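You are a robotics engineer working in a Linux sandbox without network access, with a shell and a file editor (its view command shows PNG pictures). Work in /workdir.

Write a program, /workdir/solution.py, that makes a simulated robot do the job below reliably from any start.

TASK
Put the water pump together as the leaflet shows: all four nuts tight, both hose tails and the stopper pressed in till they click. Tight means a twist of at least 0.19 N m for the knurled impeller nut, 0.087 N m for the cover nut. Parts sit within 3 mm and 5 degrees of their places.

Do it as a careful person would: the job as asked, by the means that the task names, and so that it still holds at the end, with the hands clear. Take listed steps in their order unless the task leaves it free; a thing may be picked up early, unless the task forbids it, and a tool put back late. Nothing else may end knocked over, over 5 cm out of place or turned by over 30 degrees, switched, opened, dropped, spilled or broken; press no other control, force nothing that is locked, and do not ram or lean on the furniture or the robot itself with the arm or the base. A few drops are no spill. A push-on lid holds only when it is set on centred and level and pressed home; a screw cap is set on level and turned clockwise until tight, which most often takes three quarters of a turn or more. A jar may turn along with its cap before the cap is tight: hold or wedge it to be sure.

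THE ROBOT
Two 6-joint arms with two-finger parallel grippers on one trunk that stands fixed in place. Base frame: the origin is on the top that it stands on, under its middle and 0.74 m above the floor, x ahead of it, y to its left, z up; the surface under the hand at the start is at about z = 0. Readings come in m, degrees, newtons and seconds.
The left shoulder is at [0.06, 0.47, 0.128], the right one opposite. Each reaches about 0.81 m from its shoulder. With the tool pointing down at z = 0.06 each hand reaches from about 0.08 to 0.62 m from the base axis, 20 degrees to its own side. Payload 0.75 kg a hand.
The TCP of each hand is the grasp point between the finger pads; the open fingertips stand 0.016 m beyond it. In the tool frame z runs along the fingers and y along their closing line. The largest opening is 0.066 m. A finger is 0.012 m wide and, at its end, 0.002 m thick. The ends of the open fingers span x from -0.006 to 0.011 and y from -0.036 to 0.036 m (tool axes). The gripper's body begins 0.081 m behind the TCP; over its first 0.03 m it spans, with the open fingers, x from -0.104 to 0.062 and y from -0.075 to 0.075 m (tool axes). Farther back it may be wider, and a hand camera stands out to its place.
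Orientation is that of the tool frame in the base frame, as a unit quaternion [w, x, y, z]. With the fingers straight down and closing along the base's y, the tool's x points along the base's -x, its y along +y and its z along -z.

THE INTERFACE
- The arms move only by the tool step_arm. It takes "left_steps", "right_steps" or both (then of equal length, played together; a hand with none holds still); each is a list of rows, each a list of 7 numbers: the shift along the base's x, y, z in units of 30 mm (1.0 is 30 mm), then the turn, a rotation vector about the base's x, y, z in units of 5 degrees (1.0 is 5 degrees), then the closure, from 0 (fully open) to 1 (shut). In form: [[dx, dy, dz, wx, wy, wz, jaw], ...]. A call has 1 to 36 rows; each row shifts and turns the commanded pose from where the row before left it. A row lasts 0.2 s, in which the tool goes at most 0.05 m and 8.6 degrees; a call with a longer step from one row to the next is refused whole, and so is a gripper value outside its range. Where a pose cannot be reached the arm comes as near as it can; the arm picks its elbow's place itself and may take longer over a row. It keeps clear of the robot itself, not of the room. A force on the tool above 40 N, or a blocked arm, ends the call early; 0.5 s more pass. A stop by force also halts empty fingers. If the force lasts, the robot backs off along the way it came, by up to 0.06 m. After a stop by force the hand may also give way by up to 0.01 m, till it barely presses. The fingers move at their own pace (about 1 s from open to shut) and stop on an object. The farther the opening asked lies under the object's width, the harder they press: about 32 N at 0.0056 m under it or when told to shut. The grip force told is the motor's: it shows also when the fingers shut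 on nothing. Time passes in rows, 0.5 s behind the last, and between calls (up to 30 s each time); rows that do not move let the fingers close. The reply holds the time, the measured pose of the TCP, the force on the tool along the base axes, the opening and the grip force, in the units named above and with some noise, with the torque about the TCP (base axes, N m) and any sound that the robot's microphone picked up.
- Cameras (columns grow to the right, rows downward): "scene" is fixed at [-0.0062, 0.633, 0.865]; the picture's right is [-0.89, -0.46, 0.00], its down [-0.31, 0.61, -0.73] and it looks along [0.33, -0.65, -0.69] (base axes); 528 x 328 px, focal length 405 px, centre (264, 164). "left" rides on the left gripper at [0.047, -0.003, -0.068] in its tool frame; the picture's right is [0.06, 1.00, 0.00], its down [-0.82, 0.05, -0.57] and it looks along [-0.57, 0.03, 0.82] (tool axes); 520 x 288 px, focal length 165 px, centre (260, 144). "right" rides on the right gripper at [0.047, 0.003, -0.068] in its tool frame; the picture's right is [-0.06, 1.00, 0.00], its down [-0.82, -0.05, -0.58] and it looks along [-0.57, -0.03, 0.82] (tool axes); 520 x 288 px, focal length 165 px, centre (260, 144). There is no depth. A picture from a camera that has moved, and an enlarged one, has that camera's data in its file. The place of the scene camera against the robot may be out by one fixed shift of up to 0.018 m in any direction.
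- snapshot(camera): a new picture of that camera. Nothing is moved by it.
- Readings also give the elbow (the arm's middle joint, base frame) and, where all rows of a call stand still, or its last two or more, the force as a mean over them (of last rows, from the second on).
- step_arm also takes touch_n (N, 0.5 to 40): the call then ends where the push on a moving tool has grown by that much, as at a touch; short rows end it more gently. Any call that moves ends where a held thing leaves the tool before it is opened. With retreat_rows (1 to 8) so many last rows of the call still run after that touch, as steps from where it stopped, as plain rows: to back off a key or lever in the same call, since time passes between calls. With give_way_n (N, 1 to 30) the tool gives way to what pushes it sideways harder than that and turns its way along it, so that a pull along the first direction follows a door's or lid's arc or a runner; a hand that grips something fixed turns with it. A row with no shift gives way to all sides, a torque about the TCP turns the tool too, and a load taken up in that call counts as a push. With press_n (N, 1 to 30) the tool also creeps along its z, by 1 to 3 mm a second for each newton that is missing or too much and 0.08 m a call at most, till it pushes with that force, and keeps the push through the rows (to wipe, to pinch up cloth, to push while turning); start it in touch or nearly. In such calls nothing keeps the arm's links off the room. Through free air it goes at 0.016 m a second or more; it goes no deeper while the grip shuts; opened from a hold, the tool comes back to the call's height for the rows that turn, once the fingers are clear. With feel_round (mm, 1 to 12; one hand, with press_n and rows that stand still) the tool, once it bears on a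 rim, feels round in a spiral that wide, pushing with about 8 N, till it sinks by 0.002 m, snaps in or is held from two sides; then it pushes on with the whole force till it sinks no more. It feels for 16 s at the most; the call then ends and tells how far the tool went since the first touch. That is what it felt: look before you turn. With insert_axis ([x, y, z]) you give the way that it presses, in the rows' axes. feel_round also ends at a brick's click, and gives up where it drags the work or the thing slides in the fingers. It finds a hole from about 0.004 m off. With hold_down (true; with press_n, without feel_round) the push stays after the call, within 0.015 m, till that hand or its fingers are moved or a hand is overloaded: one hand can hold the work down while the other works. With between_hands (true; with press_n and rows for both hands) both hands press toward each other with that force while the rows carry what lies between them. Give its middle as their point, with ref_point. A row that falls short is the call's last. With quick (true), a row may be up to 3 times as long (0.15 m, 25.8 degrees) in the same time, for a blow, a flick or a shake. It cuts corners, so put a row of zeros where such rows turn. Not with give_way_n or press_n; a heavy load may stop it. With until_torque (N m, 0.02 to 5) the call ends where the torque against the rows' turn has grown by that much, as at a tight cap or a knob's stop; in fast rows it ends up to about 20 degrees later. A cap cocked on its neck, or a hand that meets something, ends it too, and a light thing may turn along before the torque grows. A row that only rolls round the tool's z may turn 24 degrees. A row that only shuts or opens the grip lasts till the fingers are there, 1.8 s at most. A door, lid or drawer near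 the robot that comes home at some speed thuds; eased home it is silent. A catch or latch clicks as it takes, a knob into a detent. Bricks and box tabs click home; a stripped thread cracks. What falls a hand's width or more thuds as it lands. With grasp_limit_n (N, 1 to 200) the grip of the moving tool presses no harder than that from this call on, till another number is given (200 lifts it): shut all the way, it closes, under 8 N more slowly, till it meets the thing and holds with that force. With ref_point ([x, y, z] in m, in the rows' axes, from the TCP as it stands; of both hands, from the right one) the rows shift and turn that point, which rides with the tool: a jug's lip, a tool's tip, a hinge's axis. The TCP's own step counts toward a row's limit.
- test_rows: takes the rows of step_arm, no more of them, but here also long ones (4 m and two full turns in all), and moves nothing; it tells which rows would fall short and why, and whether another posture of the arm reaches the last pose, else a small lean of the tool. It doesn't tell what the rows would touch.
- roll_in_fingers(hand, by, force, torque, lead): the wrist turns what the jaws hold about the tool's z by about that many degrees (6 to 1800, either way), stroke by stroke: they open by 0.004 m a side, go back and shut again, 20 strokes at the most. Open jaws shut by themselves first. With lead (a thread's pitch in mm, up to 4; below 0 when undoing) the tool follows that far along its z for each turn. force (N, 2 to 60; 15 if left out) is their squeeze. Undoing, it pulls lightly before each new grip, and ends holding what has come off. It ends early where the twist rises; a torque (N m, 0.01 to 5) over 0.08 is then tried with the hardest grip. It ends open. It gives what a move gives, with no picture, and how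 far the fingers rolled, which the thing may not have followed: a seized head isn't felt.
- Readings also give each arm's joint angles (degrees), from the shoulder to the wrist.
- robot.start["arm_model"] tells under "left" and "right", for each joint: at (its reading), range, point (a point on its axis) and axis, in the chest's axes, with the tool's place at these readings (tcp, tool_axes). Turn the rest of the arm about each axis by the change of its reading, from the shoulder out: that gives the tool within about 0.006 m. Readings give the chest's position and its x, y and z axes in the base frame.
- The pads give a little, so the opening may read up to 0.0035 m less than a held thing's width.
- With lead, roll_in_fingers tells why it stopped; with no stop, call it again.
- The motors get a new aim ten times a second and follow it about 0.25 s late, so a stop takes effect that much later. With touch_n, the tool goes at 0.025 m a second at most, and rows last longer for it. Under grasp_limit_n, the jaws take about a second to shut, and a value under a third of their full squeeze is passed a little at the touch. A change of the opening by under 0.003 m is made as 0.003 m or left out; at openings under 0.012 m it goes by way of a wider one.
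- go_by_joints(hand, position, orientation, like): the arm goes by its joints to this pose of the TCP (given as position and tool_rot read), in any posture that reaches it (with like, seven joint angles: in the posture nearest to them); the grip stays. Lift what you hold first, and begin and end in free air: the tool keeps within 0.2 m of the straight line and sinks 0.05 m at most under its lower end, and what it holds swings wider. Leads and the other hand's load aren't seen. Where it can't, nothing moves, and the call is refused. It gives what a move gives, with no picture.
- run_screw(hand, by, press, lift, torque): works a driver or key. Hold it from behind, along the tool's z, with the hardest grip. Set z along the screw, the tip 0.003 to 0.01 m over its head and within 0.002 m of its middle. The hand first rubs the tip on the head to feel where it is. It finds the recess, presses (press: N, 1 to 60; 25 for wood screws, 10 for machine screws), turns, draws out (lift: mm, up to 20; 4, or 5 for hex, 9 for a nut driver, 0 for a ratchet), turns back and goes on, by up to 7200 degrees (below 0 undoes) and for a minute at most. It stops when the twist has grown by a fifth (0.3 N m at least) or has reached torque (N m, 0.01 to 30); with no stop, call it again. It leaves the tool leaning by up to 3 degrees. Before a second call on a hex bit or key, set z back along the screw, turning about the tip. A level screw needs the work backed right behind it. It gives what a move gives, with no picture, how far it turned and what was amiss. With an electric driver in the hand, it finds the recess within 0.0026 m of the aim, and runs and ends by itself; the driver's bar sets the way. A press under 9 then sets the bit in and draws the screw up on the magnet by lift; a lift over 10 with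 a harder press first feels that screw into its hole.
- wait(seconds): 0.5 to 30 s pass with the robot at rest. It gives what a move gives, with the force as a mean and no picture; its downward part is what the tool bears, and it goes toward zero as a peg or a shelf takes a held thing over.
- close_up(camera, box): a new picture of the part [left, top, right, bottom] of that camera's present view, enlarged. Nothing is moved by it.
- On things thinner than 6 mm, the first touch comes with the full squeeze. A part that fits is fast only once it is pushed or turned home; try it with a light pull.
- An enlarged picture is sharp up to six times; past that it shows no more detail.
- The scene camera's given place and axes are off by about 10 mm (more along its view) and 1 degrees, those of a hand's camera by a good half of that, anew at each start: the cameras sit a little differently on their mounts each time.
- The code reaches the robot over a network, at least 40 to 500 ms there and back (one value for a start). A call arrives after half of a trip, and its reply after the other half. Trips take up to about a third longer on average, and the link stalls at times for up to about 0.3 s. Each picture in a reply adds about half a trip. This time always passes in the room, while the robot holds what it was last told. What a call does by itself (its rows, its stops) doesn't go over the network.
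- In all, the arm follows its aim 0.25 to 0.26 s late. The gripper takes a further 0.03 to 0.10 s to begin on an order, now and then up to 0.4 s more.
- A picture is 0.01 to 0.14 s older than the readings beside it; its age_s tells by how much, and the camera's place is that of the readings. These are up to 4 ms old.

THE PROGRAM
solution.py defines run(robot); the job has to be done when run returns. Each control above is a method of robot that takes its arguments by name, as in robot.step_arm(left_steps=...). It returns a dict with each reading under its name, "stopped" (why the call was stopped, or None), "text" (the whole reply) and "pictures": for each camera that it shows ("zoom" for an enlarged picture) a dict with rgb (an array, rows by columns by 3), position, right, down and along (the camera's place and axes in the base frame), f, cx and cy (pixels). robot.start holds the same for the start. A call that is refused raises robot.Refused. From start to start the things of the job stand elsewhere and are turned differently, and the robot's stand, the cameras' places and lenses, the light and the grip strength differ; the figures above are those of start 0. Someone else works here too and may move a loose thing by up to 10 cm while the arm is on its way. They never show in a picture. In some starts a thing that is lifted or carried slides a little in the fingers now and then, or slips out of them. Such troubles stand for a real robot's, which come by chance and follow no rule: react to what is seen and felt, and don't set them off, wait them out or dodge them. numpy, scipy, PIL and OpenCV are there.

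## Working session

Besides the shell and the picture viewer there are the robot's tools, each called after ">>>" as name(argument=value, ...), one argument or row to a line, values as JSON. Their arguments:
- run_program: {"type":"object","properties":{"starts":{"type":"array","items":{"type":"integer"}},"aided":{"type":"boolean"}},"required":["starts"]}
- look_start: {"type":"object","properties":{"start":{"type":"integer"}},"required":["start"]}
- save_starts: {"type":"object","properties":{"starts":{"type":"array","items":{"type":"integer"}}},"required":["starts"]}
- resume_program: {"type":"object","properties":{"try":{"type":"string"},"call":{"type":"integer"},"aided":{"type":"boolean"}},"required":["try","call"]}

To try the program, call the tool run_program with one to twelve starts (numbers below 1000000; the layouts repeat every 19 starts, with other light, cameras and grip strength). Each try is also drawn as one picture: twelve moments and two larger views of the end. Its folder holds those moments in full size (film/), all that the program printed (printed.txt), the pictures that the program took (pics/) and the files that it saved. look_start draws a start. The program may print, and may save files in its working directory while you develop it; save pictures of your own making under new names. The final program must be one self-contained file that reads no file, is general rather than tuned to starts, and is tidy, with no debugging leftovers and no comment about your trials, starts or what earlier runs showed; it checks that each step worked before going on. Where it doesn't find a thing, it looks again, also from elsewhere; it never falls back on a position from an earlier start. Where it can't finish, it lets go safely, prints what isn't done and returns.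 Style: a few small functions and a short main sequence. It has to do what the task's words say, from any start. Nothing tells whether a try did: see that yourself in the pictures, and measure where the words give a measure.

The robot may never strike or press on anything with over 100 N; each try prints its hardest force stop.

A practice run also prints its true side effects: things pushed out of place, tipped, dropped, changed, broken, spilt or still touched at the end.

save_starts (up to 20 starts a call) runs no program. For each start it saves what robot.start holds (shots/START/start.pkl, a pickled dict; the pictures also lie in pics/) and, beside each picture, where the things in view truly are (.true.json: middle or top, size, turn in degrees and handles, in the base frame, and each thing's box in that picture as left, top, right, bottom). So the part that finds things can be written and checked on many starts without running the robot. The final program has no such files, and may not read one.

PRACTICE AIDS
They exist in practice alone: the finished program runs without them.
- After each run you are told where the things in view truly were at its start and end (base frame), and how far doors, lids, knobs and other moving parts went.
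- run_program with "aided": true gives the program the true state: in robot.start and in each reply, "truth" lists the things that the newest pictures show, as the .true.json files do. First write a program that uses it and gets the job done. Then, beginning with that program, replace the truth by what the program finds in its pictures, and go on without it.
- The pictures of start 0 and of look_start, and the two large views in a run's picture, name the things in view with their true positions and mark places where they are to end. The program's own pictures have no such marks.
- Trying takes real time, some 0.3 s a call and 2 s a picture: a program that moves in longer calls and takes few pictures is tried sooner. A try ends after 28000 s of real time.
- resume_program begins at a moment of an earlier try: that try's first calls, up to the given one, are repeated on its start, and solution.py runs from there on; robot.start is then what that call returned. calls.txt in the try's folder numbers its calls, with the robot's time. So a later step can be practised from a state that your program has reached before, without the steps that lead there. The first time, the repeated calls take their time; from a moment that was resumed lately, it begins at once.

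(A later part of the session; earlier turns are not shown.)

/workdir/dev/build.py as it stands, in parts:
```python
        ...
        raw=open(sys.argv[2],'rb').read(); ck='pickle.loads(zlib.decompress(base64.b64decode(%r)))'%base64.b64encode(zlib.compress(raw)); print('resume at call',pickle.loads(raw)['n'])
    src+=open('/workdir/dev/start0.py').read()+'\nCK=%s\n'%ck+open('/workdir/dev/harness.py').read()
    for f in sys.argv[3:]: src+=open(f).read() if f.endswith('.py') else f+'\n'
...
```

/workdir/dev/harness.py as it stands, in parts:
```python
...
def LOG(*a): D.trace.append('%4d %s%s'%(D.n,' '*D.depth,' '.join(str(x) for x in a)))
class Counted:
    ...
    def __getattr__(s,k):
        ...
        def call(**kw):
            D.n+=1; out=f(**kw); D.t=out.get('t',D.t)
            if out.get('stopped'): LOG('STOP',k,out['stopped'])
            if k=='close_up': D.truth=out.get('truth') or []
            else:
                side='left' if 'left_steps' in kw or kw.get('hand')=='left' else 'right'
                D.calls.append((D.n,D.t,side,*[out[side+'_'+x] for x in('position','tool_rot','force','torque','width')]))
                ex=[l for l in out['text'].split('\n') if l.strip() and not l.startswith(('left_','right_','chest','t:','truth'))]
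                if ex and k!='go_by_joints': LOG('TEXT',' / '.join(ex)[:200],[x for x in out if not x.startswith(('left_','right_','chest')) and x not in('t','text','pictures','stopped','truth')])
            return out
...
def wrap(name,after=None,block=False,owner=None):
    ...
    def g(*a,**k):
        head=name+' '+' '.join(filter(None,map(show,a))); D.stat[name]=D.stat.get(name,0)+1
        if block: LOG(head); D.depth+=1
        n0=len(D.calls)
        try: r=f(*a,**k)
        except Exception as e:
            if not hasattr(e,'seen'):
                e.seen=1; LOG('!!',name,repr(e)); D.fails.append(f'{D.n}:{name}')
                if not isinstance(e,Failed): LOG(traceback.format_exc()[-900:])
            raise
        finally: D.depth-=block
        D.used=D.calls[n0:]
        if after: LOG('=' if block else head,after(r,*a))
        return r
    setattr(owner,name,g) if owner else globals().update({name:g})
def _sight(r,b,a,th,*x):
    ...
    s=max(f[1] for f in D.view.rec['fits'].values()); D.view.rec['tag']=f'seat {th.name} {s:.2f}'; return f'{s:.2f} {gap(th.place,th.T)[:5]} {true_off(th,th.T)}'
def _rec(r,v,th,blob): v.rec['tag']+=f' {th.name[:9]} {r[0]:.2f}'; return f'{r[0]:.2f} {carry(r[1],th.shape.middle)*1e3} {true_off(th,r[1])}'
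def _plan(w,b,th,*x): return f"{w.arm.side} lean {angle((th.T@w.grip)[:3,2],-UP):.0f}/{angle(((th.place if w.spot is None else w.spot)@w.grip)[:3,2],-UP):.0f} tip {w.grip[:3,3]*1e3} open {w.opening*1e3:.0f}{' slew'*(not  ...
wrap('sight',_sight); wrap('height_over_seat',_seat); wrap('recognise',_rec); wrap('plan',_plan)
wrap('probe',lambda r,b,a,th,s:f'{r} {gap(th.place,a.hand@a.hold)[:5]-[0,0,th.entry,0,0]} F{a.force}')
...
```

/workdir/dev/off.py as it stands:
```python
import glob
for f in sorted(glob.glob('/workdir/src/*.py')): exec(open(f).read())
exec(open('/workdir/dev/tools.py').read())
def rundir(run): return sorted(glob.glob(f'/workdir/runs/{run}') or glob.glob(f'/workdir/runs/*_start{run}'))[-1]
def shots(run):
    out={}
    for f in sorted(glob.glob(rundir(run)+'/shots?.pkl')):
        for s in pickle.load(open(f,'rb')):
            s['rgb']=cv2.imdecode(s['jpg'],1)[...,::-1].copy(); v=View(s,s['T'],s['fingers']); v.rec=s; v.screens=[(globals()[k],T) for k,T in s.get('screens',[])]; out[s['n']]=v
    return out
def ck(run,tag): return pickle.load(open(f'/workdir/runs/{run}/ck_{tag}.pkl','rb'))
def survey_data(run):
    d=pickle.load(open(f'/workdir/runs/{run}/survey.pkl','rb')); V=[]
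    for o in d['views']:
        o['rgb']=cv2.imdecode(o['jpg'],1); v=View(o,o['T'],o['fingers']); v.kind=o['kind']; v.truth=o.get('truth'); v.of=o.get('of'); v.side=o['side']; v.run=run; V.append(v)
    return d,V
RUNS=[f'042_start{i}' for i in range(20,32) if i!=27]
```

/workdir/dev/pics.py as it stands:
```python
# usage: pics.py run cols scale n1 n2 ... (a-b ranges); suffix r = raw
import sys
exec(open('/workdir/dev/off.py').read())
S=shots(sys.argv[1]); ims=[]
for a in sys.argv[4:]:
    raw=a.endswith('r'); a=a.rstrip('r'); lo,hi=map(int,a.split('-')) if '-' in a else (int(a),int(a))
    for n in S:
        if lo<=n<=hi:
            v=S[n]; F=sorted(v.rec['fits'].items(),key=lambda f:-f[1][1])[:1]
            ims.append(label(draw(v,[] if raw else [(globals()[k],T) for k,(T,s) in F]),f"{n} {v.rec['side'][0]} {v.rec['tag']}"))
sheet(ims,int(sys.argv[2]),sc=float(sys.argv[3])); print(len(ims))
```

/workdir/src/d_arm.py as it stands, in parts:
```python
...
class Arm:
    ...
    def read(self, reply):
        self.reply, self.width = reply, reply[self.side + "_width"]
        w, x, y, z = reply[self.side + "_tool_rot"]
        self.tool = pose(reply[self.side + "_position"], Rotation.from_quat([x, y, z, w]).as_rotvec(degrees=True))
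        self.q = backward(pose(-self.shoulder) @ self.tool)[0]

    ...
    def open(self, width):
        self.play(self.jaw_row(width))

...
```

```bash
cd /workdir && grep -n -m3 STOP runs/043_start0/trace.txt; awk '/#### ceramic/{f=1} f' runs/043_start0/trace.txt | head -130 | cut -c1-210
```

```text
1554:2074  STOP step_arm stopped in row 22 (right hand): the force on the tool passed its limit at 49 N (the readings are from after the stop); the commanded pose is now the measured one
1560:2079   STOP go_by_joints stopped (right hand): the force on the tool passed its limit at 89 N (the readings are from after the stop); the commanded pose is now the measured one
1567:2083  STOP step_arm stopped in row 7 (right hand): the force on the tool passed its limit at 42 N (the readings are from after the stop); the commanded pose is now the measured one
 281 #### ceramic ring
 281 plan ceramic ring 0 right lean 15/15 tip [0.5 0.  5.1] open 42
 281 pick ceramic ring
 282  TEXT right joints allow a turn about the tool's z of: [170.0, -170.0] ["right joints allow a turn about the tool's z of"]
 283  TEXT left joints allow a turn about the tool's z of: [170.0, -170.0] ["left joints allow a turn about the tool's z of"]
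 284  TEXT right joints allow a turn about the tool's z of: [160.0, -180.0] ["right joints allow a turn about the tool's z of"]
 285  sight r ceramic ring 24 0.82 [-3.5  0.9 -1.2  0.2  0.5] true[ 4 -3  1] tilt 0/0
 286  TEXT right joints allow a turn about the tool's z of: [160.0, -180.0] ["right joints allow a turn about the tool's z of"]
 287  sight r ceramic ring 24 0.77 [-0.2 -0.3 -0.  -0.1  0. ] true[ 4 -2  1] tilt 0/0
 288  TEXT right joints allow a turn about the tool's z of: [160.0, -180.0] ["right joints allow a turn about the tool's z of"]
 289  TEXT right joints allow a turn about the tool's z of: [160.0, -180.0] ["right joints allow a turn about the tool's z of"]
 289  arrive r [-0.5 -0.3  0.7 -0.   0.1] x2
 290  TEXT right joints allow a turn about the tool's z of: [160.0, -180.0] ["right joints allow a turn about the tool's z of"]
 290  shut r 200 28.5
 291  TEXT right joints allow a turn about the tool's z of: [160.0, -180.0] ["right joints allow a turn about the tool's z of"]
 292  sight r ceramic ring 24 0.70 [-0.2 -0.4  0.1 -0.4 -0.2] true[ 4 -3  2] tilt 1/0
 292 put_on r ceramic ring
 292  line_up r ceramic ring
 293   TEXT right joints allow a turn about the tool's z of: [160.0, -180.0] ["right joints allow a turn about the tool's z of"]
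 294   TEXT right joints allow a turn about the tool's z of: [160.0, -180.0] ["right joints allow a turn about the tool's z of"]
 295   sight r ceramic ring 24 0.74 [ 0.1  0.1 -0.2  0.7  0.1] true[ 1 -3  2] tilt 1/1
 296   sight r motor 24 0.84 [ 0.1  0.2 -0.5  0.   0. ] 
 297  TEXT right joints allow a turn about the tool's z of: [160.0, -180.0] ["right joints allow a turn about the tool's z of"]
 298  TEXT right joints allow a turn about the tool's z of: [160.0, -180.0] ["right joints allow a turn about the tool's z of"]
 299  TEXT right joints allow a turn about the tool's z of: [160.0, -180.0] ["right joints allow a turn about the tool's z of"]
 300  TEXT right joints allow a turn about the tool's z of: [160.0, -180.0] ["right joints allow a turn about the tool's z of"]
 301  TEXT right joints allow a turn about the tool's z of: [160.0, -180.0] ["right joints allow a turn about the tool's z of"]
 301  arrive r 0.3 1.8 [ 0.   0.3  0.9  0.2 -0.1] x5
 302  TEXT right joints allow a turn about the tool's z of: [160.0, -180.0] ["right joints allow a turn about the tool's z of"]
 303  TEXT right joints allow a turn about the tool's z of: [160.0, -180.0] ["right joints allow a turn about the tool's z of"]
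 304  TEXT right joints allow a turn about the tool's z of: [160.0, -180.0] ["right joints allow a turn about the tool's z of"]
 305  TEXT right joints allow a turn about the tool's z of: [160.0, -180.0] ["right joints allow a turn about the tool's z of"]
 305  touch_down r 3.13 206.3/0 203.2/-2 201.3/-4 198.5/-2
 306  sight r ceramic ring 24 0.69 [-0.  -0.1  0.1 -0.2  0. ] true[ 1 -3  1] tilt 1/1
 306  probe r ceramic ring [-0.1 -0.1  0. ] True [ 0.7  0.2 -4.2 -1.3  0.9] F[-3.9 -5.3 -2. ]
 307  TEXT right joints allow a turn about the tool's z of: [160.0, -180.0] ["right joints allow a turn about the tool's z of"]
 307  release r
 308   TEXT right joints allow a turn about the tool's z of: [160.0, -180.0] ["right joints allow a turn about the tool's z of"]
 309   TEXT right joints allow a turn about the tool's z of: [160.0, -180.0] ["right joints allow a turn about the tool's z of"]
 310   TEXT right joints allow a turn about the tool's z of: [160.0, -180.0] ["right joints allow a turn about the tool's z of"]
 310 secure ceramic ring
 310  inspect ceramic ring
 311   TEXT right joints allow a turn about the tool's z of: [160.0, -180.0] ["right joints allow a turn about the tool's z of"]
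 312   TEXT right joints allow a turn about the tool's z of: [160.0, -180.0] ["right joints allow a turn about the tool's z of"]
 313   sight r motor 24 0.87 [-0.2 -0.1  0.3  0.  -0.1] 
 314   height_over_seat r ceramic ring 0.86 [ 0.9 -0.2 -0.7  0.   0.2] true[ 1 -2  0] tilt 0/0
 314 CK 1 t 667.0 real 909
 314 #### shaft seal
 314 plan shaft seal 0 right lean 15/15 tip [1.  0.  5.1] open 36
 314 pick shaft seal
 315  TEXT right joints allow a turn about the tool's z of: [160.0, -180.0] ["right joints allow a turn about the tool's z of"]
 316  TEXT right joints allow a turn about the tool's z of: [180.0, -160.0] ["right joints allow a turn about the tool's z of"]
 317  sight r shaft seal 24 0.76 [-3.   2.  -3.   1.   1.1] true[ 3 -4  1] tilt 0/0
 318  TEXT right joints allow a turn about the tool's z of: [180.0, -160.0] ["right joints allow a turn about the tool's z of"]
 319  sight r shaft seal 24 0.77 [-0.  -0.2  0.2 -0.1  0.1] true[ 3 -4  1] tilt 0/0
 320  TEXT right joints allow a turn about the tool's z of: [180.0, -160.0] ["right joints allow a turn about the tool's z of"]
 321  TEXT right joints allow a turn about the tool's z of: [180.0, -160.0] ["right joints allow a turn about the tool's z of"]
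 321  arrive r [-0.2 -0.1 -0.3 -0.2 -0.3] x2
 322  TEXT right joints allow a turn about the tool's z of: [180.0, -160.0] ["right joints allow a turn about the tool's z of"]
 322  shut r 200 22.7
 323  TEXT right joints allow a turn about the tool's z of: [180.0, -160.0] ["right joints allow a turn about the tool's z of"]
 324  sight r shaft seal 24 0.71 [-0.  -0.3 -0.2 -0.1  0.1] true[ 3 -4  1] tilt 0/0
 324 put_on r shaft seal
 324  line_up r shaft seal
 325   TEXT right joints allow a turn about the tool's z of: [150.0, -200.0] ["right joints allow a turn about the tool's z of"]
 326   TEXT right joints allow a turn about the tool's z of: [150.0, -200.0] ["right joints allow a turn about the tool's z of"]
 327   sight r shaft seal 24 0.74 [ 0.   0.  -0.   0.1 -0.1] true[ 1 -2  0] tilt 0/0
 328   sight r motor 24 0.76 [ 0.3 -0.2 -0.2 -0.   0.1] 
 329  TEXT right joints allow a turn about the tool's z of: [150.0, -200.0] ["right joints allow a turn about the tool's z of"]
 330  TEXT right joints allow a turn about the tool's z of: [150.0, -200.0] ["right joints allow a turn about the tool's z of"]
 331  TEXT right joints allow a turn about the tool's z of: [150.0, -200.0] ["right joints allow a turn about the tool's z of"]
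 332  TEXT right joints allow a turn about the tool's z of: [140.0, -200.0] ["right joints allow a turn about the tool's z of"]
 332  arrive r 0.3 1.8 [ 0.  -0.1  0.2 -0.1 -0.2] x4
 333  TEXT right joints allow a turn about the tool's z of: [140.0, -200.0] ["right joints allow a turn about the tool's z of"]
 334  TEXT right joints allow a turn about the tool's z of: [150.0, -200.0] ["right joints allow a turn about the tool's z of"]
 335  TEXT right joints allow a turn about the tool's z of: [150.0, -200.0] ["right joints allow a turn about the tool's z of"]
 335  touch_down r 3.83 205.5/-0 203.0/-1 201.0/1
 336  sight r shaft seal 24 0.74 [-0.1 -0.   0.1  0.   0. ] true[ 1 -2  1] tilt 1/0
 336  probe r shaft seal [-0.1 -0.1  0. ] True [ 1.1  0.7 -3.5 -0.7  0.6] F[-1.2 -2.1  0.7]
 337  TEXT right joints allow a turn about the tool's z of: [140.0, -200.0] ["right joints allow a turn about the tool's z of"]
 338  TEXT right joints allow a turn about the tool's z of: [140.0, -200.0] ["right joints allow a turn about the tool's z of"]
 338  release r
 339   TEXT right joints allow a turn about the tool's z of: [150.0, -200.0] ["right joints allow a turn about the tool's z of"]
 340   TEXT right joints allow a turn about the tool's z of: [150.0, -200.0] ["right joints allow a turn about the tool's z of"]
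 341   TEXT right joints allow a turn about the tool's z of: [150.0, -200.0] ["right joints allow a turn about the tool's z of"]
 341 secure shaft seal
 341  inspect shaft seal
 342   TEXT right joints allow a turn about the tool's z of: [120.0, -220.0] ["right joints allow a turn about the tool's z of"]
 343   TEXT right joints allow a turn about the tool's z of: [120.0, -220.0] ["right joints allow a turn about the tool's z of"]
 344   sight r motor 24 0.84 [ 0.   0.1  0.1 -0.  -0. ] 
 345   height_over_seat r shaft seal 0.51 [ 0.4  0.2 26.2 -1.   3.5] true[ 1 -2 -1] tilt 7/3
 345  press shaft seal
 346   TEXT right joints allow a turn about the tool's z of: [120.0, -220.0] ["right joints allow a turn about the tool's z of"]
 347   TEXT right joints allow a turn about the tool's z of: [250.0, -90.0] ["right joints allow a turn about the tool's z of"]
 348   TEXT right joints allow a turn about the tool's z of: [250.0, -90.0] ["right joints allow a turn about the tool's z of"]
 349   sight r motor 24 0.90 [-0.4  0.1 -0.  -0.1  0.1] 
 350   height_over_seat r shaft seal 0.40 [ 0.5  0.5 25.1 -0.3  2.7] true[ 2 -2  0] tilt 7/2
 351   TEXT right joints allow a turn about the tool's z of: [250.0, -90.0] ["right joints allow a turn about the tool's z of"]
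 352   TEXT right joints allow a turn about the tool's z of: [250.0, -90.0] ["right joints allow a turn about the tool's z of"]
 352   arrive r [-0.5  0.2 -0.7 -0.3 -0.4] x2
 353   TEXT right joints allow a turn about the tool's z of: [250.0, -90.0] ["right joints allow a turn about the tool's z of"]
 354   TEXT right joints allow a turn about the tool's z of: [250.0, -90.0] ["right joints allow a turn about the tool's z of"]
 355   TEXT right joints allow a turn about the tool's z of: [250.0, -90.0] ["right joints allow a turn about the tool's z of"]
 356   TEXT right joints allow a turn about the tool's z of: [250.0, -90.0] ["right joints allow a turn about the tool's z of"]
 357   TEXT right joints allow a turn about the tool's z of: [250.0, -90.0] ["right joints allow a turn about the tool's z of"]
 358   TEXT right joints allow a turn about the tool's z of: [250.0, -90.0] ["right joints allow a turn about the tool's z of"]
 359   TEXT right joints allow a turn about the tool's z of: [250.0, -90.0] ["right joints allow a turn about the tool's z of"]
 360   TEXT right joints allow a turn about the tool's z of: [250.0, -90.0] ["right joints allow a turn about the tool's z of"]
 361   TEXT right joints allow a turn about the tool's z of: [250.0, -90.0] ["right joints allow a turn about the tool's z of"]
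 362   TEXT right joints allow a turn about the tool's z of: [250.0, -90.0] ["right joints allow a turn about the tool's z of"]
 363   TEXT right joints allow a turn about the tool's z of: [250.0, -90.0] ["right joints allow a turn about the tool's z of"]
 364   TEXT right joints allow a turn about the tool's z of: [250.0, -90.0] ["right joints allow a turn about the tool's z of"]
 365   TEXT right joints allow a turn about the tool's z of: [250.0, -90.0] ["right joints allow a turn about the tool's z of"]
 365  = True 204.9/-3 198.9/9 196.9/11 194.8/18 191.7/20 188.1/20 184.9/19 182.2/20 178.8/20 175.4/20 174.9/28 175.0/29 175.0/33 236.8/-6
 365  inspect shaft seal
 366   TEXT right joints allow a turn about the tool's z of: [250.0, -90.0] ["right joints allow a turn about the tool's z of"]
 367   TEXT right joints allow a turn about the tool's z of: [250.0, -90.0] ["right joints allow a turn about the tool's z of"]
 368   sight r motor 24 0.85 [ 0.3 -0.1  0.3  0.1 -0.1] 
 369   height_over_seat r shaft seal 0.69 [ 0.2  1.  -0.4  0.8  0.5] true[ 2 -2  1] tilt 0/0
 369 CK 2 t 763.2 real 1037
 369 #### impeller
 369 plan impeller 0 right lean 28/30 tip [2. 0. 2.] open 69
 369 pick impeller
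 370  TEXT right joints allow a turn about the tool's z of: [250.0, -90.0] ["right joints allow a turn about the tool's z of"]
 371  TEXT right joints allow a turn about the tool's z of: [160.0, -180.0] ["right joints allow a turn about the tool's z of"]
 372  sight r impeller 24 0.33 [-3.4  0.6 -2.5 -0.4  0.6] true[ 3 -3  5] tilt 0/3
 373  sight r impeller 72 0.41 [-4.6 -0.2 -0.7 -3.   4.3] true[ 4 -2  3] tilt 0/6
 374  TEXT right joints allow a turn about the tool's z of: [160.0, -180.0] ["right joints allow a turn about the tool's z of"]
 375  sight r impeller 24 0.36 [-1.  -1.2  2.1  2.  -0.5] true[ 4 -1  3] tilt 0/1
 376  sight r impeller 72 0.47 [-1.2 -1.   2.3  3.5  0.9] true[ 4 -2  3] tilt 0/0
```

```bash
cd /workdir && awk '/#### ceramic/{exit} 1' runs/043_start0/trace.txt | cut -c1-260
```

```text
   0 get_bearings 
   1  TEXT left joints allow a turn about the tool's z of: [170.0, -170.0] ["left joints allow a turn about the tool's z of"]
   3  TEXT left joints allow a turn about the tool's z of: [170.0, -170.0] ["left joints allow a turn about the tool's z of"]
   5  TEXT left joints allow a turn about the tool's z of: [170.0, -170.0] ["left joints allow a turn about the tool's z of"]
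   7  TEXT right joints allow a turn about the tool's z of: [170.0, -170.0] ["right joints allow a turn about the tool's z of"]
   9  TEXT right joints allow a turn about the tool's z of: [170.0, -170.0] ["right joints allow a turn about the tool's z of"]
  11  TEXT right joints allow a turn about the tool's z of: [170.0, -170.0] ["right joints allow a turn about the tool's z of"]
  13  TEXT left joints allow a turn about the tool's z of: [230.0, -110.0] ["left joints allow a turn about the tool's z of"]
  15  TEXT left joints allow a turn about the tool's z of: [220.0, -120.0] ["left joints allow a turn about the tool's z of"]
  16  sight_motor  0.89
  16  calibrate l
  17   TEXT left joints allow a turn about the tool's z of: [220.0, -130.0] ["left joints allow a turn about the tool's z of"]
  18   sight_motor  0.89
  19   TEXT left joints allow a turn about the tool's z of: [80.0, -270.0] ["left joints allow a turn about the tool's z of"]
  20   sight_motor  0.89
  21   TEXT left joints allow a turn about the tool's z of: [280.0, -60.0] ["left joints allow a turn about the tool's z of"]
  22   TEXT left joints allow a turn about the tool's z of: [300.0, -40.0] ["left joints allow a turn about the tool's z of"]
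  24   TEXT left joints allow a turn about the tool's z of: [120.0, -220.0] ["left joints allow a turn about the tool's z of"]
  26   TEXT left joints allow a turn about the tool's z of: [130.0, -220.0] ["left joints allow a turn about the tool's z of"]
  28   TEXT left joints allow a turn about the tool's z of: [210.0, -130.0] ["left joints allow a turn about the tool's z of"]
  30   TEXT left joints allow a turn about the tool's z of: [40.0, -310.0] ["left joints allow a turn about the tool's z of"]
  31  calibrate r
  32   TEXT left joints allow a turn about the tool's z of: [160.0, -180.0] ["left joints allow a turn about the tool's z of"]
  33   TEXT left joints allow a turn about the tool's z of: [170.0, -170.0] ["left joints allow a turn about the tool's z of"]
  34   TEXT right joints allow a turn about the tool's z of: [170.0, -170.0] ["right joints allow a turn about the tool's z of"]
  35   sight_motor  0.85
  36   TEXT right joints allow a turn about the tool's z of: [250.0, -90.0] ["right joints allow a turn about the tool's z of"]
  37   sight_motor  0.84
  38   TEXT right joints allow a turn about the tool's z of: [260.0, -80.0] ["right joints allow a turn about the tool's z of"]
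  39   sight_motor  0.81
  40   TEXT right joints allow a turn about the tool's z of: [50.0, -290.0] ["right joints allow a turn about the tool's z of"]
  41   TEXT right joints allow a turn about the tool's z of: [50.0, -290.0] ["right joints allow a turn about the tool's z of"]
  43   TEXT right joints allow a turn about the tool's z of: [260.0, -80.0] ["right joints allow a turn about the tool's z of"]
  44   TEXT right joints allow a turn about the tool's z of: [320.0, -20.0] ["right joints allow a turn about the tool's z of"]
  46   TEXT right joints allow a turn about the tool's z of: [120.0, -220.0] ["right joints allow a turn about the tool's z of"]
  47   TEXT right joints allow a turn about the tool's z of: [120.0, -220.0] ["right joints allow a turn about the tool's z of"]
  49   TEXT right joints allow a turn about the tool's z of: [220.0, -130.0] ["right joints allow a turn about the tool's z of"]
  51   TEXT right joints allow a turn about the tool's z of: [60.0, -280.0] ["right joints allow a turn about the tool's z of"]
  53  TEXT right joints allow a turn about the tool's z of: [230.0, -110.0] ["right joints allow a turn about the tool's z of"]
  55  TEXT right joints allow a turn about the tool's z of: [170.0, -170.0] ["right joints allow a turn about the tool's z of"]
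  56  TEXT left joints allow a turn about the tool's z of: [120.0, -220.0] ["left joints allow a turn about the tool's z of"]
  57 = motor [ 328.5 -147.5  137. ] yaw 0.5 leaflet [220.7 134.4  12. ] 0.260 trims [-0.1 -0.5 -0.3  0.5  0.9  0.8 -0.2 -0.7  0.2  0.3 -2.8  0.2  0.6 -3.7] [ 0.6  0.2 -0.6 -0.1  0.   1.4 -0.1 -0.1 -0.5  0.3 -2.4 -0.2 -0.6 -1.1]
  57 CK cal t 149.3 real 181
  57 sweep 
  58  TEXT left joints allow a turn about the tool's z of: [170.0, -170.0] ["left joints allow a turn about the tool's z of"]
  59  TEXT right joints allow a turn about the tool's z of: [170.0, -170.0] ["right joints allow a turn about the tool's z of"]
  61  TEXT right joints allow a turn about the tool's z of: [320.0, -20.0] ["right joints allow a turn about the tool's z of"]
  62  examine [ 163.1 -511.    20. ] 272 0
  62   !! take_view Failed('there is no place to look from')
  62  examine [ 116.  -561.9   20. ] 242 0
  62   !! take_view Failed('there is no place to look from')
  62  examine [ 162.7 -438.1   20. ] 209 0
  62   !! take_view Failed('there is no place to look from')
  62  examine [ 186.6 -359.1   20. ] 184 0
  63   TEXT right joints allow a turn about the tool's z of: [320.0, -20.0] ["right joints allow a turn about the tool's z of"]
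  65   TEXT right joints allow a turn about the tool's z of: [320.0, -20.0] ["right joints allow a turn about the tool's z of"]
  66   recognise strainer 0.21 [ 163.2 -348.9   13.3] true[206  72  15] tilt 0/87
  66   recognise black hose tail 0.62 [ 171.  -346.8   13.1] true[-1  0  1] tilt 90/90
  66   recognise impeller nut 0.23 [ 173.3 -349.1   11.3] true[307 170   7] tilt 0/89
  66   recognise shaft seal 0.19 [ 180.8 -355.9    7.3] true[257 358  12] tilt 0/2
  66   recognise ceramic ring 0.11 [ 163.3 -343.7   14.7] true[149 438   1] tilt 0/87
  67  TEXT right joints allow a turn about the tool's z of: [320.0, -20.0] ["right joints allow a turn about the tool's z of"]
  68  examine [ 332.2 -447.4   20. ] 1.47e+03 0
  69   TEXT right joints allow a turn about the tool's z of: [320.0, -20.0] ["right joints allow a turn about the tool's z of"]
  70   recognise black hose tail 0.05 [ 353.7 -439.6   37.5] true[-184   93  -23] tilt 90/0
  70   recognise strainer 0.20 [ 354.1 -435.5   24.3] true[ 15 159   4] tilt 0/89
  70   recognise cover nut 1 0.54 [ 351.  -431.9   17.3] true[ 71 194   0] tilt 90/94
  70   recognise impeller nut 0.68 [ 354.9 -435.6   25.3] true[125 257  -7] tilt 0/88
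  70   recognise shaft seal 0.26 [ 350.9 -429.1   22.8] true[ 87 431  -4] tilt 0/91
  70   recognise ceramic ring 0.26 [ 354.3 -436.3   24.7] true[-42 530  -9] tilt 0/91
  70  examine [ 401.  -456.6   20. ] 991 0
  71   TEXT right joints allow a turn about the tool's z of: [320.0, -20.0] ["right joints allow a turn about the tool's z of"]
  73   TEXT right joints allow a turn about the tool's z of: [320.0, -20.0] ["right joints allow a turn about the tool's z of"]
  74   recognise cover 0.47 [ 365.6 -421.8   46.9] true[-2 -2 -1] tilt 0/1
  75  TEXT right joints allow a turn about the tool's z of: [320.0, -20.0] ["right joints allow a turn about the tool's z of"]
  76  examine [ 113.1 -377.3   20. ] 118 0
  76   !! take_view Failed('there is no place to look from')
  77  TEXT right joints allow a turn about the tool's z of: [320.0, -20.0] ["right joints allow a turn about the tool's z of"]
  79  TEXT right joints allow a turn about the tool's z of: [320.0, -20.0] ["right joints allow a turn about the tool's z of"]
  80  examine [ 163.2 -471.8   20. ] 598 0
  80   !! take_view Failed('there is no place to look from')
  81  TEXT right joints allow a turn about the tool's z of: [320.0, -20.0] ["right joints allow a turn about the tool's z of"]
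  83  TEXT right joints allow a turn about the tool's z of: [320.0, -20.0] ["right joints allow a turn about the tool's z of"]
  85  TEXT right joints allow a turn about the tool's z of: [320.0, -20.0] ["right joints allow a turn about the tool's z of"]
  86  examine [ 163.5 -416.8   20. ] 85.5 0
  86   !! take_view Failed('there is no place to look from')
  87  TEXT right joints allow a turn about the tool's z of: [320.0, -20.0] ["right joints allow a turn about the tool's z of"]
  88  examine [  30.2 -367.8   20. ] 45.6 0
  88   !! take_view Failed('there is no place to look from')
  89  TEXT right joints allow a turn about the tool's z of: [320.0, -20.0] ["right joints allow a turn about the tool's z of"]
  91  TEXT right joints allow a turn about the tool's z of: [320.0, -20.0] ["right joints allow a turn about the tool's z of"]
  92  examine [ 368.5 -267.6   20. ] 683 0
  93   TEXT right joints allow a turn about the tool's z of: [270.0, -70.0] ["right joints allow a turn about the tool's z of"]
  94   recognise impeller nut 0.25 [ 366.5 -271.8   19.2] true[113  93  -1] tilt 0/2
  94   recognise black hose tail 0.06 [ 371.3 -276.1   35.1] true[-201  -71  -21] tilt 90/1
  94   recognise strainer 0.67 [ 369.2 -274.    27.7] true[ 0 -3  0] tilt 0/0
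  94   recognise shaft seal 0.24 [ 363.5 -272.2   18.4] true[ 75 274   1] tilt 0/6
  94   recognise ceramic ring 0.18 [ 365.4 -271.2   16.5] true[-53 365  -1] tilt 0/2
  95  TEXT right joints allow a turn about the tool's z of: [280.0, -70.0] ["right joints allow a turn about the tool's z of"]
  97  TEXT right joints allow a turn about the tool's z of: [320.0, -20.0] ["right joints allow a turn about the tool's z of"]
  98  examine [ 163.3 -490.2   20. ] 150 0
  98   !! take_view Failed('there is no place to look from')
  99  TEXT right joints allow a turn about the tool's z of: [190.0, -160.0] ["right joints allow a turn about the tool's z of"]
 101  TEXT right joints allow a turn about the tool's z of: [190.0, -160.0] ["right joints allow a turn about the tool's z of"]
 102  examine [ 203.  -143.9   20. ] 435 0
 103   TEXT right joints allow a turn about the tool's z of: [110.0, -230.0] ["right joints allow a turn about the tool's z of"]
 104   recognise stopper 0.78 [ 201.5 -144.3   19.2] true[ 1 -1  0] tilt 90/89
 104   recognise impeller 0.04 [ 210.6 -133.7   11.6] true[ -9 275   7] tilt 0/13
 105  TEXT right joints allow a turn about the tool's z of: [160.0, -190.0] ["right joints allow a turn about the tool's z of"]
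 106  examine [ 419.9 -235.3   20. ] 215 0
 107   TEXT right joints allow a turn about the tool's z of: [150.0, -190.0] ["right joints allow a turn about the tool's z of"]
 108   recognise impeller nut 0.20 [ 419.6 -239.8   25.3] true[60 61 -7] tilt 0/84
 108   recognise strainer 0.12 [ 431.9 -231.    23.7] true[-63 -46   4] tilt 0/91
 108   recognise black hose tail 0.03 [ 412.8 -221.4   22.8] true[-243 -126   -9] tilt 90/93
 108   recognise cover nut 1 0.59 [ 421.9 -234.2   15.5] true[ 0 -4  2] tilt 90/89
 108   recognise shaft seal 0.11 [ 412.7 -240.8   23.6] true[ 25 243  -5] tilt 0/95
 108   recognise ceramic ring 0.06 [ 420.7 -240.8   26.3] true[-109  335  -10] tilt 0/93
 109  TEXT right joints allow a turn about the tool's z of: [150.0, -190.0] ["right joints allow a turn about the tool's z of"]
 110  examine [ 479.7 -174.2   20. ] 597 0
 111   TEXT right joints allow a turn about the tool's z of: [150.0, -190.0] ["right joints allow a turn about the tool's z of"]
 112   recognise impeller nut 0.62 [ 479.  -174.9   19.1] true[ 1 -4 -1] tilt 0/3
 112   recognise strainer 0.18 [ 475.1 -176.    26.2] true[-106 -101    2] tilt 0/2
 112   recognise black hose tail 0.03 [ 471.9 -175.8   37.3] true[-302 -171  -23] tilt 90/0
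 112   recognise cover nut 2 0.19 [ 477.1 -171.5   17.9] true[18 38 -1] tilt 90/90
 112   recognise shaft seal 0.30 [ 477.6 -175.4   24.1] true[-40 177  -5] tilt 0/6
 112   recognise ceramic ring 0.30 [ 479.3 -174.9   17.8] true[-167  269   -2] tilt 0/1
 113  TEXT right joints allow a turn about the tool's z of: [130.0, -210.0] ["right joints allow a turn about the tool's z of"]
 115  TEXT right joints allow a turn about the tool's z of: [90.0, -250.0] ["right joints allow a turn about the tool's z of"]
 116  examine [279.3  17.7  20. ] 144 0
 117   TEXT right joints allow a turn about the tool's z of: [170.0, -170.0] ["right joints allow a turn about the tool's z of"]
 118   TEXT left joints allow a turn about the tool's z of: [180.0, -160.0] ["left joints allow a turn about the tool's z of"]
 119   recognise impeller nut 0.16 [281.8  23.4  24.1] true[ 198 -202   -6] tilt 0/93
 119   recognise strainer 0.16 [289.7  17.1  23.5] true[  79 -294    4] tilt 0/95
 119   recognise black hose tail 0.02 [274.6  25.5  36.2] true[-105 -372  -22] tilt 90/1
 119   recognise cover nut 2 0.68 [281.9  18.2  16.1] true[ 0 -2  1] tilt 90/89
 119   recognise shaft seal 0.11 [278.3  18.5  23.9] true[160 -17  -5] tilt 0/92
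 119   recognise ceramic ring 0.05 [282.3  23.7  26.6] true[ 30  70 -11] tilt 0/89
 120  TEXT left joints allow a turn about the tool's z of: [170.0, -170.0] ["left joints allow a turn about the tool's z of"]
 121  TEXT right joints allow a turn about the tool's z of: [200.0, -140.0] ["right joints allow a turn about the tool's z of"]
 123  TEXT right joints allow a turn about the tool's z of: [190.0, -150.0] ["right joints allow a turn about the tool's z of"]
 124  examine [489.8 -61.1  20. ] 1.04e+03 0
 125   TEXT right joints allow a turn about the tool's z of: [190.0, -150.0] ["right joints allow a turn about the tool's z of"]
 126   recognise orange hose tail 0.81 [488.9 -65.2  25.7] true[ 2 -4  0] tilt 90/89
 126   recognise impeller 0.07 [494.9 -61.5  14.4] true[-293  203    5] tilt 0/2
 126  examine [ 493.7 -128.4   20. ] 165 0
 127   TEXT right joints allow a turn about the tool's z of: [200.0, -140.0] ["right joints allow a turn about the tool's z of"]
 128   recognise cover nut 3 0.53 [ 493.3 -128.5   15.7] true[ 2 -4  1] tilt 90/89
 128   recognise impeller nut 0.19 [ 493.6 -133.6   25.3] true[-14 -45  -7] tilt 0/83
 128   recognise strainer 0.11 [ 505.9 -121.9   23.7] true[-137 -155    4] tilt 0/92
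 128   recognise black hose tail 0.03 [ 490.  -136.3   36.7] true[-320 -211  -23] tilt 90/1
 128   recognise shaft seal 0.08 [ 490.  -127.9   20.2] true[-52 130  -1] tilt 0/3
 128   recognise ceramic ring 0.04 [ 489.4 -126.5   26.5] true[-177  221  -11] tilt 0/92
 129  TEXT right joints allow a turn about the tool's z of: [200.0, -140.0] ["right joints allow a turn about the tool's z of"]
 130  examine [422.7   3.2  20. ] 65 0
 131   TEXT right joints allow a turn about the tool's z of: [170.0, -170.0] ["right joints allow a turn about the tool's z of"]
 132   TEXT left joints allow a turn about the tool's z of: [190.0, -150.0] ["left joints allow a turn about the tool's z of"]
 134   TEXT left joints allow a turn about the tool's z of: [220.0, -120.0] ["left joints allow a turn about the tool's z of"]
 135   recognise cover nut 3 0.21 [438.5   5.9  16. ] true[  56 -139    1] tilt 90/87
 135   recognise impeller nut 0.55 [440.1   2.6  15.7] true[  40 -182    2] tilt 0/1
 135   recognise strainer 0.18 [433.4   0.9  23. ] true[ -64 -278    5] tilt 0/93
 135   recognise black hose tail 0.04 [428.7  10.2  37.2] true[-259 -357  -23] tilt 90/2
 135   recognise shaft seal 0.62 [437.8   3.9  21.2] true[ 0 -2 -2] tilt 0/1
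 135   recognise ceramic ring 0.49 [442.1   1.5  12. ] true[-130   92    4] tilt 0/0
 136  TEXT left joints allow a turn about the tool's z of: [220.0, -120.0] ["left joints allow a turn about the tool's z of"]
 138  TEXT left joints allow a turn about the tool's z of: [170.0, -170.0] ["left joints allow a turn about the tool's z of"]
 139  TEXT right joints allow a turn about the tool's z of: [150.0, -200.0] ["right joints allow a turn about the tool's z of"]
 140  examine [398.2  89.8  20. ] 5.03e+03 0
 141   TEXT right joints allow a turn about the tool's z of: [170.0, -170.0] ["right joints allow a turn about the tool's z of"]
 142   TEXT left joints allow a turn about the tool's z of: [170.0, -170.0] ["left joints allow a turn about the tool's z of"]
 144   TEXT left joints allow a turn about the tool's z of: [170.0, -170.0] ["left joints allow a turn about the tool's z of"]
 145   recognise gasket 0.89 [399.1  97.4  27. ] true[ 1 -2 -1] tilt 0/0
 146  TEXT left joints allow a turn about the tool's z of: [170.0, -170.0] ["left joints allow a turn about the tool's z of"]
 147  examine [310.7  96.2  20. ] 732 0
 148   TEXT left joints allow a turn about the tool's z of: [170.0, -170.0] ["left joints allow a turn about the tool's z of"]
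 149   recognise impeller nut 0.58 [310.6  97.2  20.1] true[ 169 -276   -2] tilt 0/1
 149   recognise strainer 0.21 [307.7  99.8  27.7] true[  61 -377    0] tilt 0/0
 149   recognise shaft seal 0.35 [310.   97.9  24.1] true[128 -96  -5] tilt 0/6
 149   recognise black hose tail 0.06 [304.1 102.7  36.9] true[-134 -450  -23] tilt 90/1
 149   recognise ceramic ring 0.72 [311.6  95.7  15.8] true[ 0 -2  0] tilt 0/0
 150  TEXT left joints allow a turn about the tool's z of: [170.0, -170.0] ["left joints allow a turn about the tool's z of"]
 152  TEXT left joints allow a turn about the tool's z of: [170.0, -170.0] ["left joints allow a turn about the tool's z of"]
 153  examine [199.1 147.   20. ] 2.43e+03 0
 154   TEXT left joints allow a turn about the tool's z of: [170.0, -170.0] ["left joints allow a turn about the tool's z of"]
 155   recognise orange hose tail 0.09 [205.1 148.6  27.1] true[ 286 -218   -1] tilt 90/89
 155   recognise impeller 0.52 [202.  143.3  16.3] true[ 0 -2  3] tilt 0/3
 156  TEXT left joints allow a turn about the tool's z of: [150.0, -200.0] ["left joints allow a turn about the tool's z of"]
 158  TEXT left joints allow a turn about the tool's z of: [150.0, -190.0] ["left joints allow a turn about the tool's z of"]
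 160  TEXT left joints allow a turn about the tool's z of: [150.0, -190.0] ["left joints allow a turn about the tool's z of"]
 162  TEXT left joints allow a turn about the tool's z of: [150.0, -200.0] ["left joints allow a turn about the tool's z of"]
 164  TEXT left joints allow a turn about the tool's z of: [150.0, -200.0] ["left joints allow a turn about the tool's z of"]
 166  TEXT left joints allow a turn about the tool's z of: [150.0, -190.0] ["left joints allow a turn about the tool's z of"]
 168  TEXT left joints allow a turn about the tool's z of: [150.0, -190.0] ["left joints allow a turn about the tool's z of"]
 170  TEXT left joints allow a turn about the tool's z of: [150.0, -190.0] ["left joints allow a turn about the tool's z of"]
 172  TEXT left joints allow a turn about the tool's z of: [170.0, -170.0] ["left joints allow a turn about the tool's z of"]
 173  TEXT right joints allow a turn about the tool's z of: [170.0, -170.0] ["right joints allow a turn about the tool's z of"]
 175  TEXT right joints allow a turn about the tool's z of: [170.0, -170.0] ["right joints allow a turn about the tool's z of"]
 177  TEXT right joints allow a turn about the tool's z of: [330.0, -10.0] ["right joints allow a turn about the tool's z of"]
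 179  TEXT right joints allow a turn about the tool's z of: [320.0, -20.0] ["right joints allow a turn about the tool's z of"]
 181  TEXT right joints allow a turn about the tool's z of: [320.0, -20.0] ["right joints allow a turn about the tool's z of"]
 183  TEXT right joints allow a turn about the tool's z of: [300.0, -50.0] ["right joints allow a turn about the tool's z of"]
 185  TEXT right joints allow a turn about the tool's z of: [330.0, -10.0] ["right joints allow a turn about the tool's z of"]
 187  TEXT right joints allow a turn about the tool's z of: [330.0, -10.0] ["right joints allow a turn about the tool's z of"]
 189  TEXT right joints allow a turn about the tool's z of: [320.0, -20.0] ["right joints allow a turn about the tool's z of"]
 191  TEXT right joints allow a turn about the tool's z of: [250.0, -90.0] ["right joints allow a turn about the tool's z of"]
 193  TEXT right joints allow a turn about the tool's z of: [250.0, -90.0] ["right joints allow a turn about the tool's z of"]
 195  TEXT right joints allow a turn about the tool's z of: [260.0, -80.0] ["right joints allow a turn about the tool's z of"]
 197  TEXT right joints allow a turn about the tool's z of: [260.0, -80.0] ["right joints allow a turn about the tool's z of"]
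 199  TEXT right joints allow a turn about the tool's z of: [220.0, -120.0] ["right joints allow a turn about the tool's z of"]
 201  TEXT right joints allow a turn about the tool's z of: [160.0, -190.0] ["right joints allow a turn about the tool's z of"]
 203  TEXT right joints allow a turn about the tool's z of: [110.0, -230.0] ["right joints allow a turn about the tool's z of"]
 205  TEXT right joints allow a turn about the tool's z of: [170.0, -180.0] ["right joints allow a turn about the tool's z of"]
 207  TEXT right joints allow a turn about the tool's z of: [110.0, -230.0] ["right joints allow a turn about the tool's z of"]
 209  TEXT right joints allow a turn about the tool's z of: [110.0, -230.0] ["right joints allow a turn about the tool's z of"]
 211  TEXT right joints allow a turn about the tool's z of: [170.0, -170.0] ["right joints allow a turn about the tool's z of"]
 213  TEXT right joints allow a turn about the tool's z of: [110.0, -230.0] ["right joints allow a turn about the tool's z of"]
 215  TEXT right joints allow a turn about the tool's z of: [170.0, -170.0] ["right joints allow a turn about the tool's z of"]
 216  TEXT left joints allow a turn about the tool's z of: [220.0, -120.0] ["left joints allow a turn about the tool's z of"]
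 218  TEXT left joints allow a turn about the tool's z of: [170.0, -170.0] ["left joints allow a turn about the tool's z of"]
 219  TEXT right joints allow a turn about the tool's z of: [110.0, -230.0] ["right joints allow a turn about the tool's z of"]
 221  TEXT right joints allow a turn about the tool's z of: [80.0, -270.0] ["right joints allow a turn about the tool's z of"]
 223  TEXT right joints allow a turn about the tool's z of: [170.0, -170.0] ["right joints allow a turn about the tool's z of"]
 224  TEXT left joints allow a turn about the tool's z of: [160.0, -180.0] ["left joints allow a turn about the tool's z of"]
 226  TEXT left joints allow a turn about the tool's z of: [170.0, -170.0] ["left joints allow a turn about the tool's z of"]
 227  TEXT right joints allow a turn about the tool's z of: [170.0, -170.0] ["right joints allow a turn about the tool's z of"]
 229  TEXT right joints allow a turn about the tool's z of: [120.0, -220.0] ["right joints allow a turn about the tool's z of"]
 231  TEXT right joints allow a turn about the tool's z of: [170.0, -170.0] ["right joints allow a turn about the tool's z of"]
 232  TEXT left joints allow a turn about the tool's z of: [220.0, -130.0] ["left joints allow a turn about the tool's z of"]
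 234  TEXT left joints allow a turn about the tool's z of: [210.0, -130.0] ["left joints allow a turn about the tool's z of"]
 236  TEXT left joints allow a turn about the tool's z of: [210.0, -130.0] ["left joints allow a turn about the tool's z of"]
 238  TEXT left joints allow a turn about the tool's z of: [230.0, -120.0] ["left joints allow a turn about the tool's z of"]
 240  TEXT left joints allow a turn about the tool's z of: [220.0, -120.0] ["left joints allow a turn about the tool's z of"]
 242  TEXT left joints allow a turn about the tool's z of: [220.0, -120.0] ["left joints allow a turn about the tool's z of"]
 244  TEXT left joints allow a turn about the tool's z of: [230.0, -110.0] ["left joints allow a turn about the tool's z of"]
 246  TEXT left joints allow a turn about the tool's z of: [220.0, -120.0] ["left joints allow a turn about the tool's z of"]
 248  TEXT left joints allow a turn about the tool's z of: [220.0, -120.0] ["left joints allow a turn about the tool's z of"]
 250  TEXT left joints allow a turn about the tool's z of: [220.0, -120.0] ["left joints allow a turn about the tool's z of"]
 252  TEXT left joints allow a turn about the tool's z of: [220.0, -120.0] ["left joints allow a turn about the tool's z of"]
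 254  TEXT left joints allow a turn about the tool's z of: [220.0, -120.0] ["left joints allow a turn about the tool's z of"]
 256  TEXT left joints allow a turn about the tool's z of: [220.0, -120.0] ["left joints allow a turn about the tool's z of"]
 258  TEXT left joints allow a turn about the tool's z of: [220.0, -120.0] ["left joints allow a turn about the tool's z of"]
 260  TEXT left joints allow a turn about the tool's z of: [220.0, -130.0] ["left joints allow a turn about the tool's z of"]
 262  TEXT left joints allow a turn about the tool's z of: [220.0, -120.0] ["left joints allow a turn about the tool's z of"]
 264  TEXT left joints allow a turn about the tool's z of: [220.0, -120.0] ["left joints allow a turn about the tool's z of"]
 265  !! take_view Failed('there is no place to look from')
 266  TEXT left joints allow a turn about the tool's z of: [220.0, -120.0] ["left joints allow a turn about the tool's z of"]
 268  TEXT left joints allow a turn about the tool's z of: [230.0, -110.0] ["left joints allow a turn about the tool's z of"]
 270  TEXT left joints allow a turn about the tool's z of: [220.0, -120.0] ["left joints allow a turn about the tool's z of"]
 272  TEXT left joints allow a turn about the tool's z of: [120.0, -220.0] ["left joints allow a turn about the tool's z of"]
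 274  TEXT left joints allow a turn about the tool's z of: [120.0, -220.0] ["left joints allow a turn about the tool's z of"]
 276  TEXT left joints allow a turn about the tool's z of: [120.0, -220.0] ["left joints allow a turn about the tool's z of"]
 278  TEXT left joints allow a turn about the tool's z of: [180.0, -160.0] ["left joints allow a turn about the tool's z of"]
 280  TEXT left joints allow a turn about the tool's z of: [180.0, -160.0] ["left joints allow a turn about the tool's z of"]
 281 note_clutter  balls 246 board [144.8  -0.8   0. ] [274.4 349.1  12. ] scores [0.72, 0.62, 0.52, 0.68, 0.89, 0.47, 0.59, 0.68, 0.53, 0.78, 0.62, 0.81, 0.67]
 281 CK 0 t 593.8 real 798
```

```bash
cd /workdir && sed -i '/joints allow a turn/{/\/ /!d}' runs/043_*/trace.txt && python3 - <<'EOF'
s=open('/workdir/dev/harness.py').read()
s=s.replace("not l.startswith(('left_','right_','chest','t:','truth'))","not l.startswith(('left_','right_','chest','t:','truth','left joints','right joints','stopped'))").replace("not x.startswith(('left_','right_','chest'))","not x.startswith(('left','right','chest'))")
s=s.replace("wrap('recognise',_rec); ","wrap('recognise',_rec); ").replace("if after: LOG('=' if block else head,after(r,*a))","if after:\n            t=after(r,*a)\n            if t is not None: LOG('=' if block else head,t)")
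s=s.replace("def _rec(r,v,th,blob): v.rec","def _rec(r,v,th,blob):\n    if r[0]<.3: return\n    v.rec")
open('/workdir/dev/harness.py','w').write(s)
EOF
cat > dev/tr <<'EOF'
#!/bin/bash
# tr run from to [grep -v pattern]
d=$(ls -d /workdir/runs/$1 2>/dev/null || ls -d /workdir/runs/*_start$1 | tail -1)
awk -v a=$2 -v b=$3 '($1+0>=a && $1+0<=b){f=1} ($1+0>b){f=0} f' $d/trace.txt | grep -Ev "${4:-^$}" | sed -E 's/ +/ /g; s/\[ /[/g; s/\. / /g; s/\.\]/]/g; s/-0 /0 /g; s/ \]/]/g' | cut -c1-${W:-170}
EOF
chmod +x dev/tr; dev/tr 0 377 470 | head -50; grep -n "sweep\|plan\|####" runs/043_start0/trace.txt | head -30 | cut -c1-120; OMP_NUM_THREADS=1 python3 dev/pics.py 0 3 0.7 68r 70 74 345 350 372 373 376 155
```

```text
 392 arrive r [-0.1 -1.4 -2 -0.3 0] x16
 393 shut r 200 56.3
 395 sight r impeller 24 0.41 [1.8 -1.4 0.3 -0.9 -0.5] true[5 -1 2] tilt 1/1
 396 sight r impeller 72 0.44 [1.9 -1.2 0.1 -0.9 -0.7] true[5 -1 2] tilt 1/1
 396 put_on r impeller
 396 line_up r impeller
 399 sight r impeller 24 0.43 [0.1 0 -0.1 0.2 -0.8] true[2 -3 1] tilt 0/0
 400 sight r impeller 72 0.46 [0.1 0 -0.2 0.1 -0.9] true[2 -3 1] tilt 0/1
 401 sight r motor 24 0.85 [-0.4 0 0 0 0.1] 
 407 arrive r 0.3 1.8 [-0.3 0.2 -0.7 0.2 -0.1] x6
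 411 touch_down r 4.71 203.6/-1 201.3/-1 199.5/-1 196.6/-4
 412 sight r impeller 24 0.40 [0 0.1 -0.1 0.5 1.5] true[1 -3 1] tilt 2/2
 413 sight r impeller 72 0.41 [-0.1 0 -0.1 0.4 0.9] true[1 -3 1] tilt 2/2
 413 probe r impeller [0 -0.3 0] True [1.2 1 -6 -0.4 2.5] F[-4.4 -4.3 -3.6]
 415 release r
 418 secure impeller
 418 inspect impeller
 420 sight r motor 24 0.80 [0.3 -0.1 -0.1 0 0.2] 
 421 height_over_seat r impeller 0.48 [0 0.7 -1.6 0.5 -0.1] true[1 -3 2] tilt 0/0
 421 CK 3 t 878.0 real 1184
 421 #### impeller nut
 421 !! plan Failed('no hand can take the impeller nut')
 421 come_clear l
 423 come_clear r
 425 sweep [354.9 -435.6 25.3] 0
 441 examine [160.3 -504.2 20] 278 0
 441 !! take_view Failed('there is no place to look from')
12:  57 sweep 
105: 281 #### ceramic ring
106: 281 plan ceramic ring 0 right lean 15/15 tip [0.5 0.  5.1] open 42
127: 314 #### shaft seal
128: 314 plan shaft seal 0 right lean 15/15 tip [1.  0.  5.1] open 36
157: 369 #### impeller
158: 369 plan impeller 0 right lean 28/30 tip [2. 0. 2.] open 69
184: 421 #### impeller nut
185: 421 !! plan Failed('no hand can take the impeller nut')
188: 425 sweep [ 354.9 -435.6   25.3] 0
217: 665 sweep [ 354.9 -435.6   25.3] 1
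251: 908 sweep [ 354.9 -435.6   25.3] 2
282:1175 sweep [ 354.9 -435.6   25.3] 0
315:1419 sweep [ 354.9 -435.6   25.3] 1
357:1691 sweep [ 354.9 -435.6   25.3] 2
398:1975 sweep [ 354.9 -435.6   25.3] 0
608:2334 sweep [ 354.9 -435.6   25.3] 1
1200:3071 sweep [ 354.9 -435.6   25.3] 2
1485:3354 plan impeller nut 1 right lean 13/15 tip [-1.   0.   2.1] open 38
1529:3391 sweep [ 454.2 -163.5   20.2] 0
1727:3583 plan impeller nut 1.33 right lean 45/45 tip [0. 0. 6.] open 38 RELAY [ 445.  -433.1   12. ]
1770:3619 sweep [ 455.1 -248.2   19.5] 0
2796:5060 sweep [ 455.1 -248.2   19.5] 1
3186:5624 plan impeller nut 1.67 right lean 30/30 tip [1.  0.  4.3] open 38
3251:5659 sweep [ 447.9 -156.9   13.7] 0
3261:5664 plan impeller nut 2 right lean 14/15 tip [-1.   0.   4.1] open 38bash:  2009 Killed                     OMP_NUM_THREADS=1 python3 dev/pics.py 0 3 0.7 68r 70 74 345 350 372 373 376 155
```

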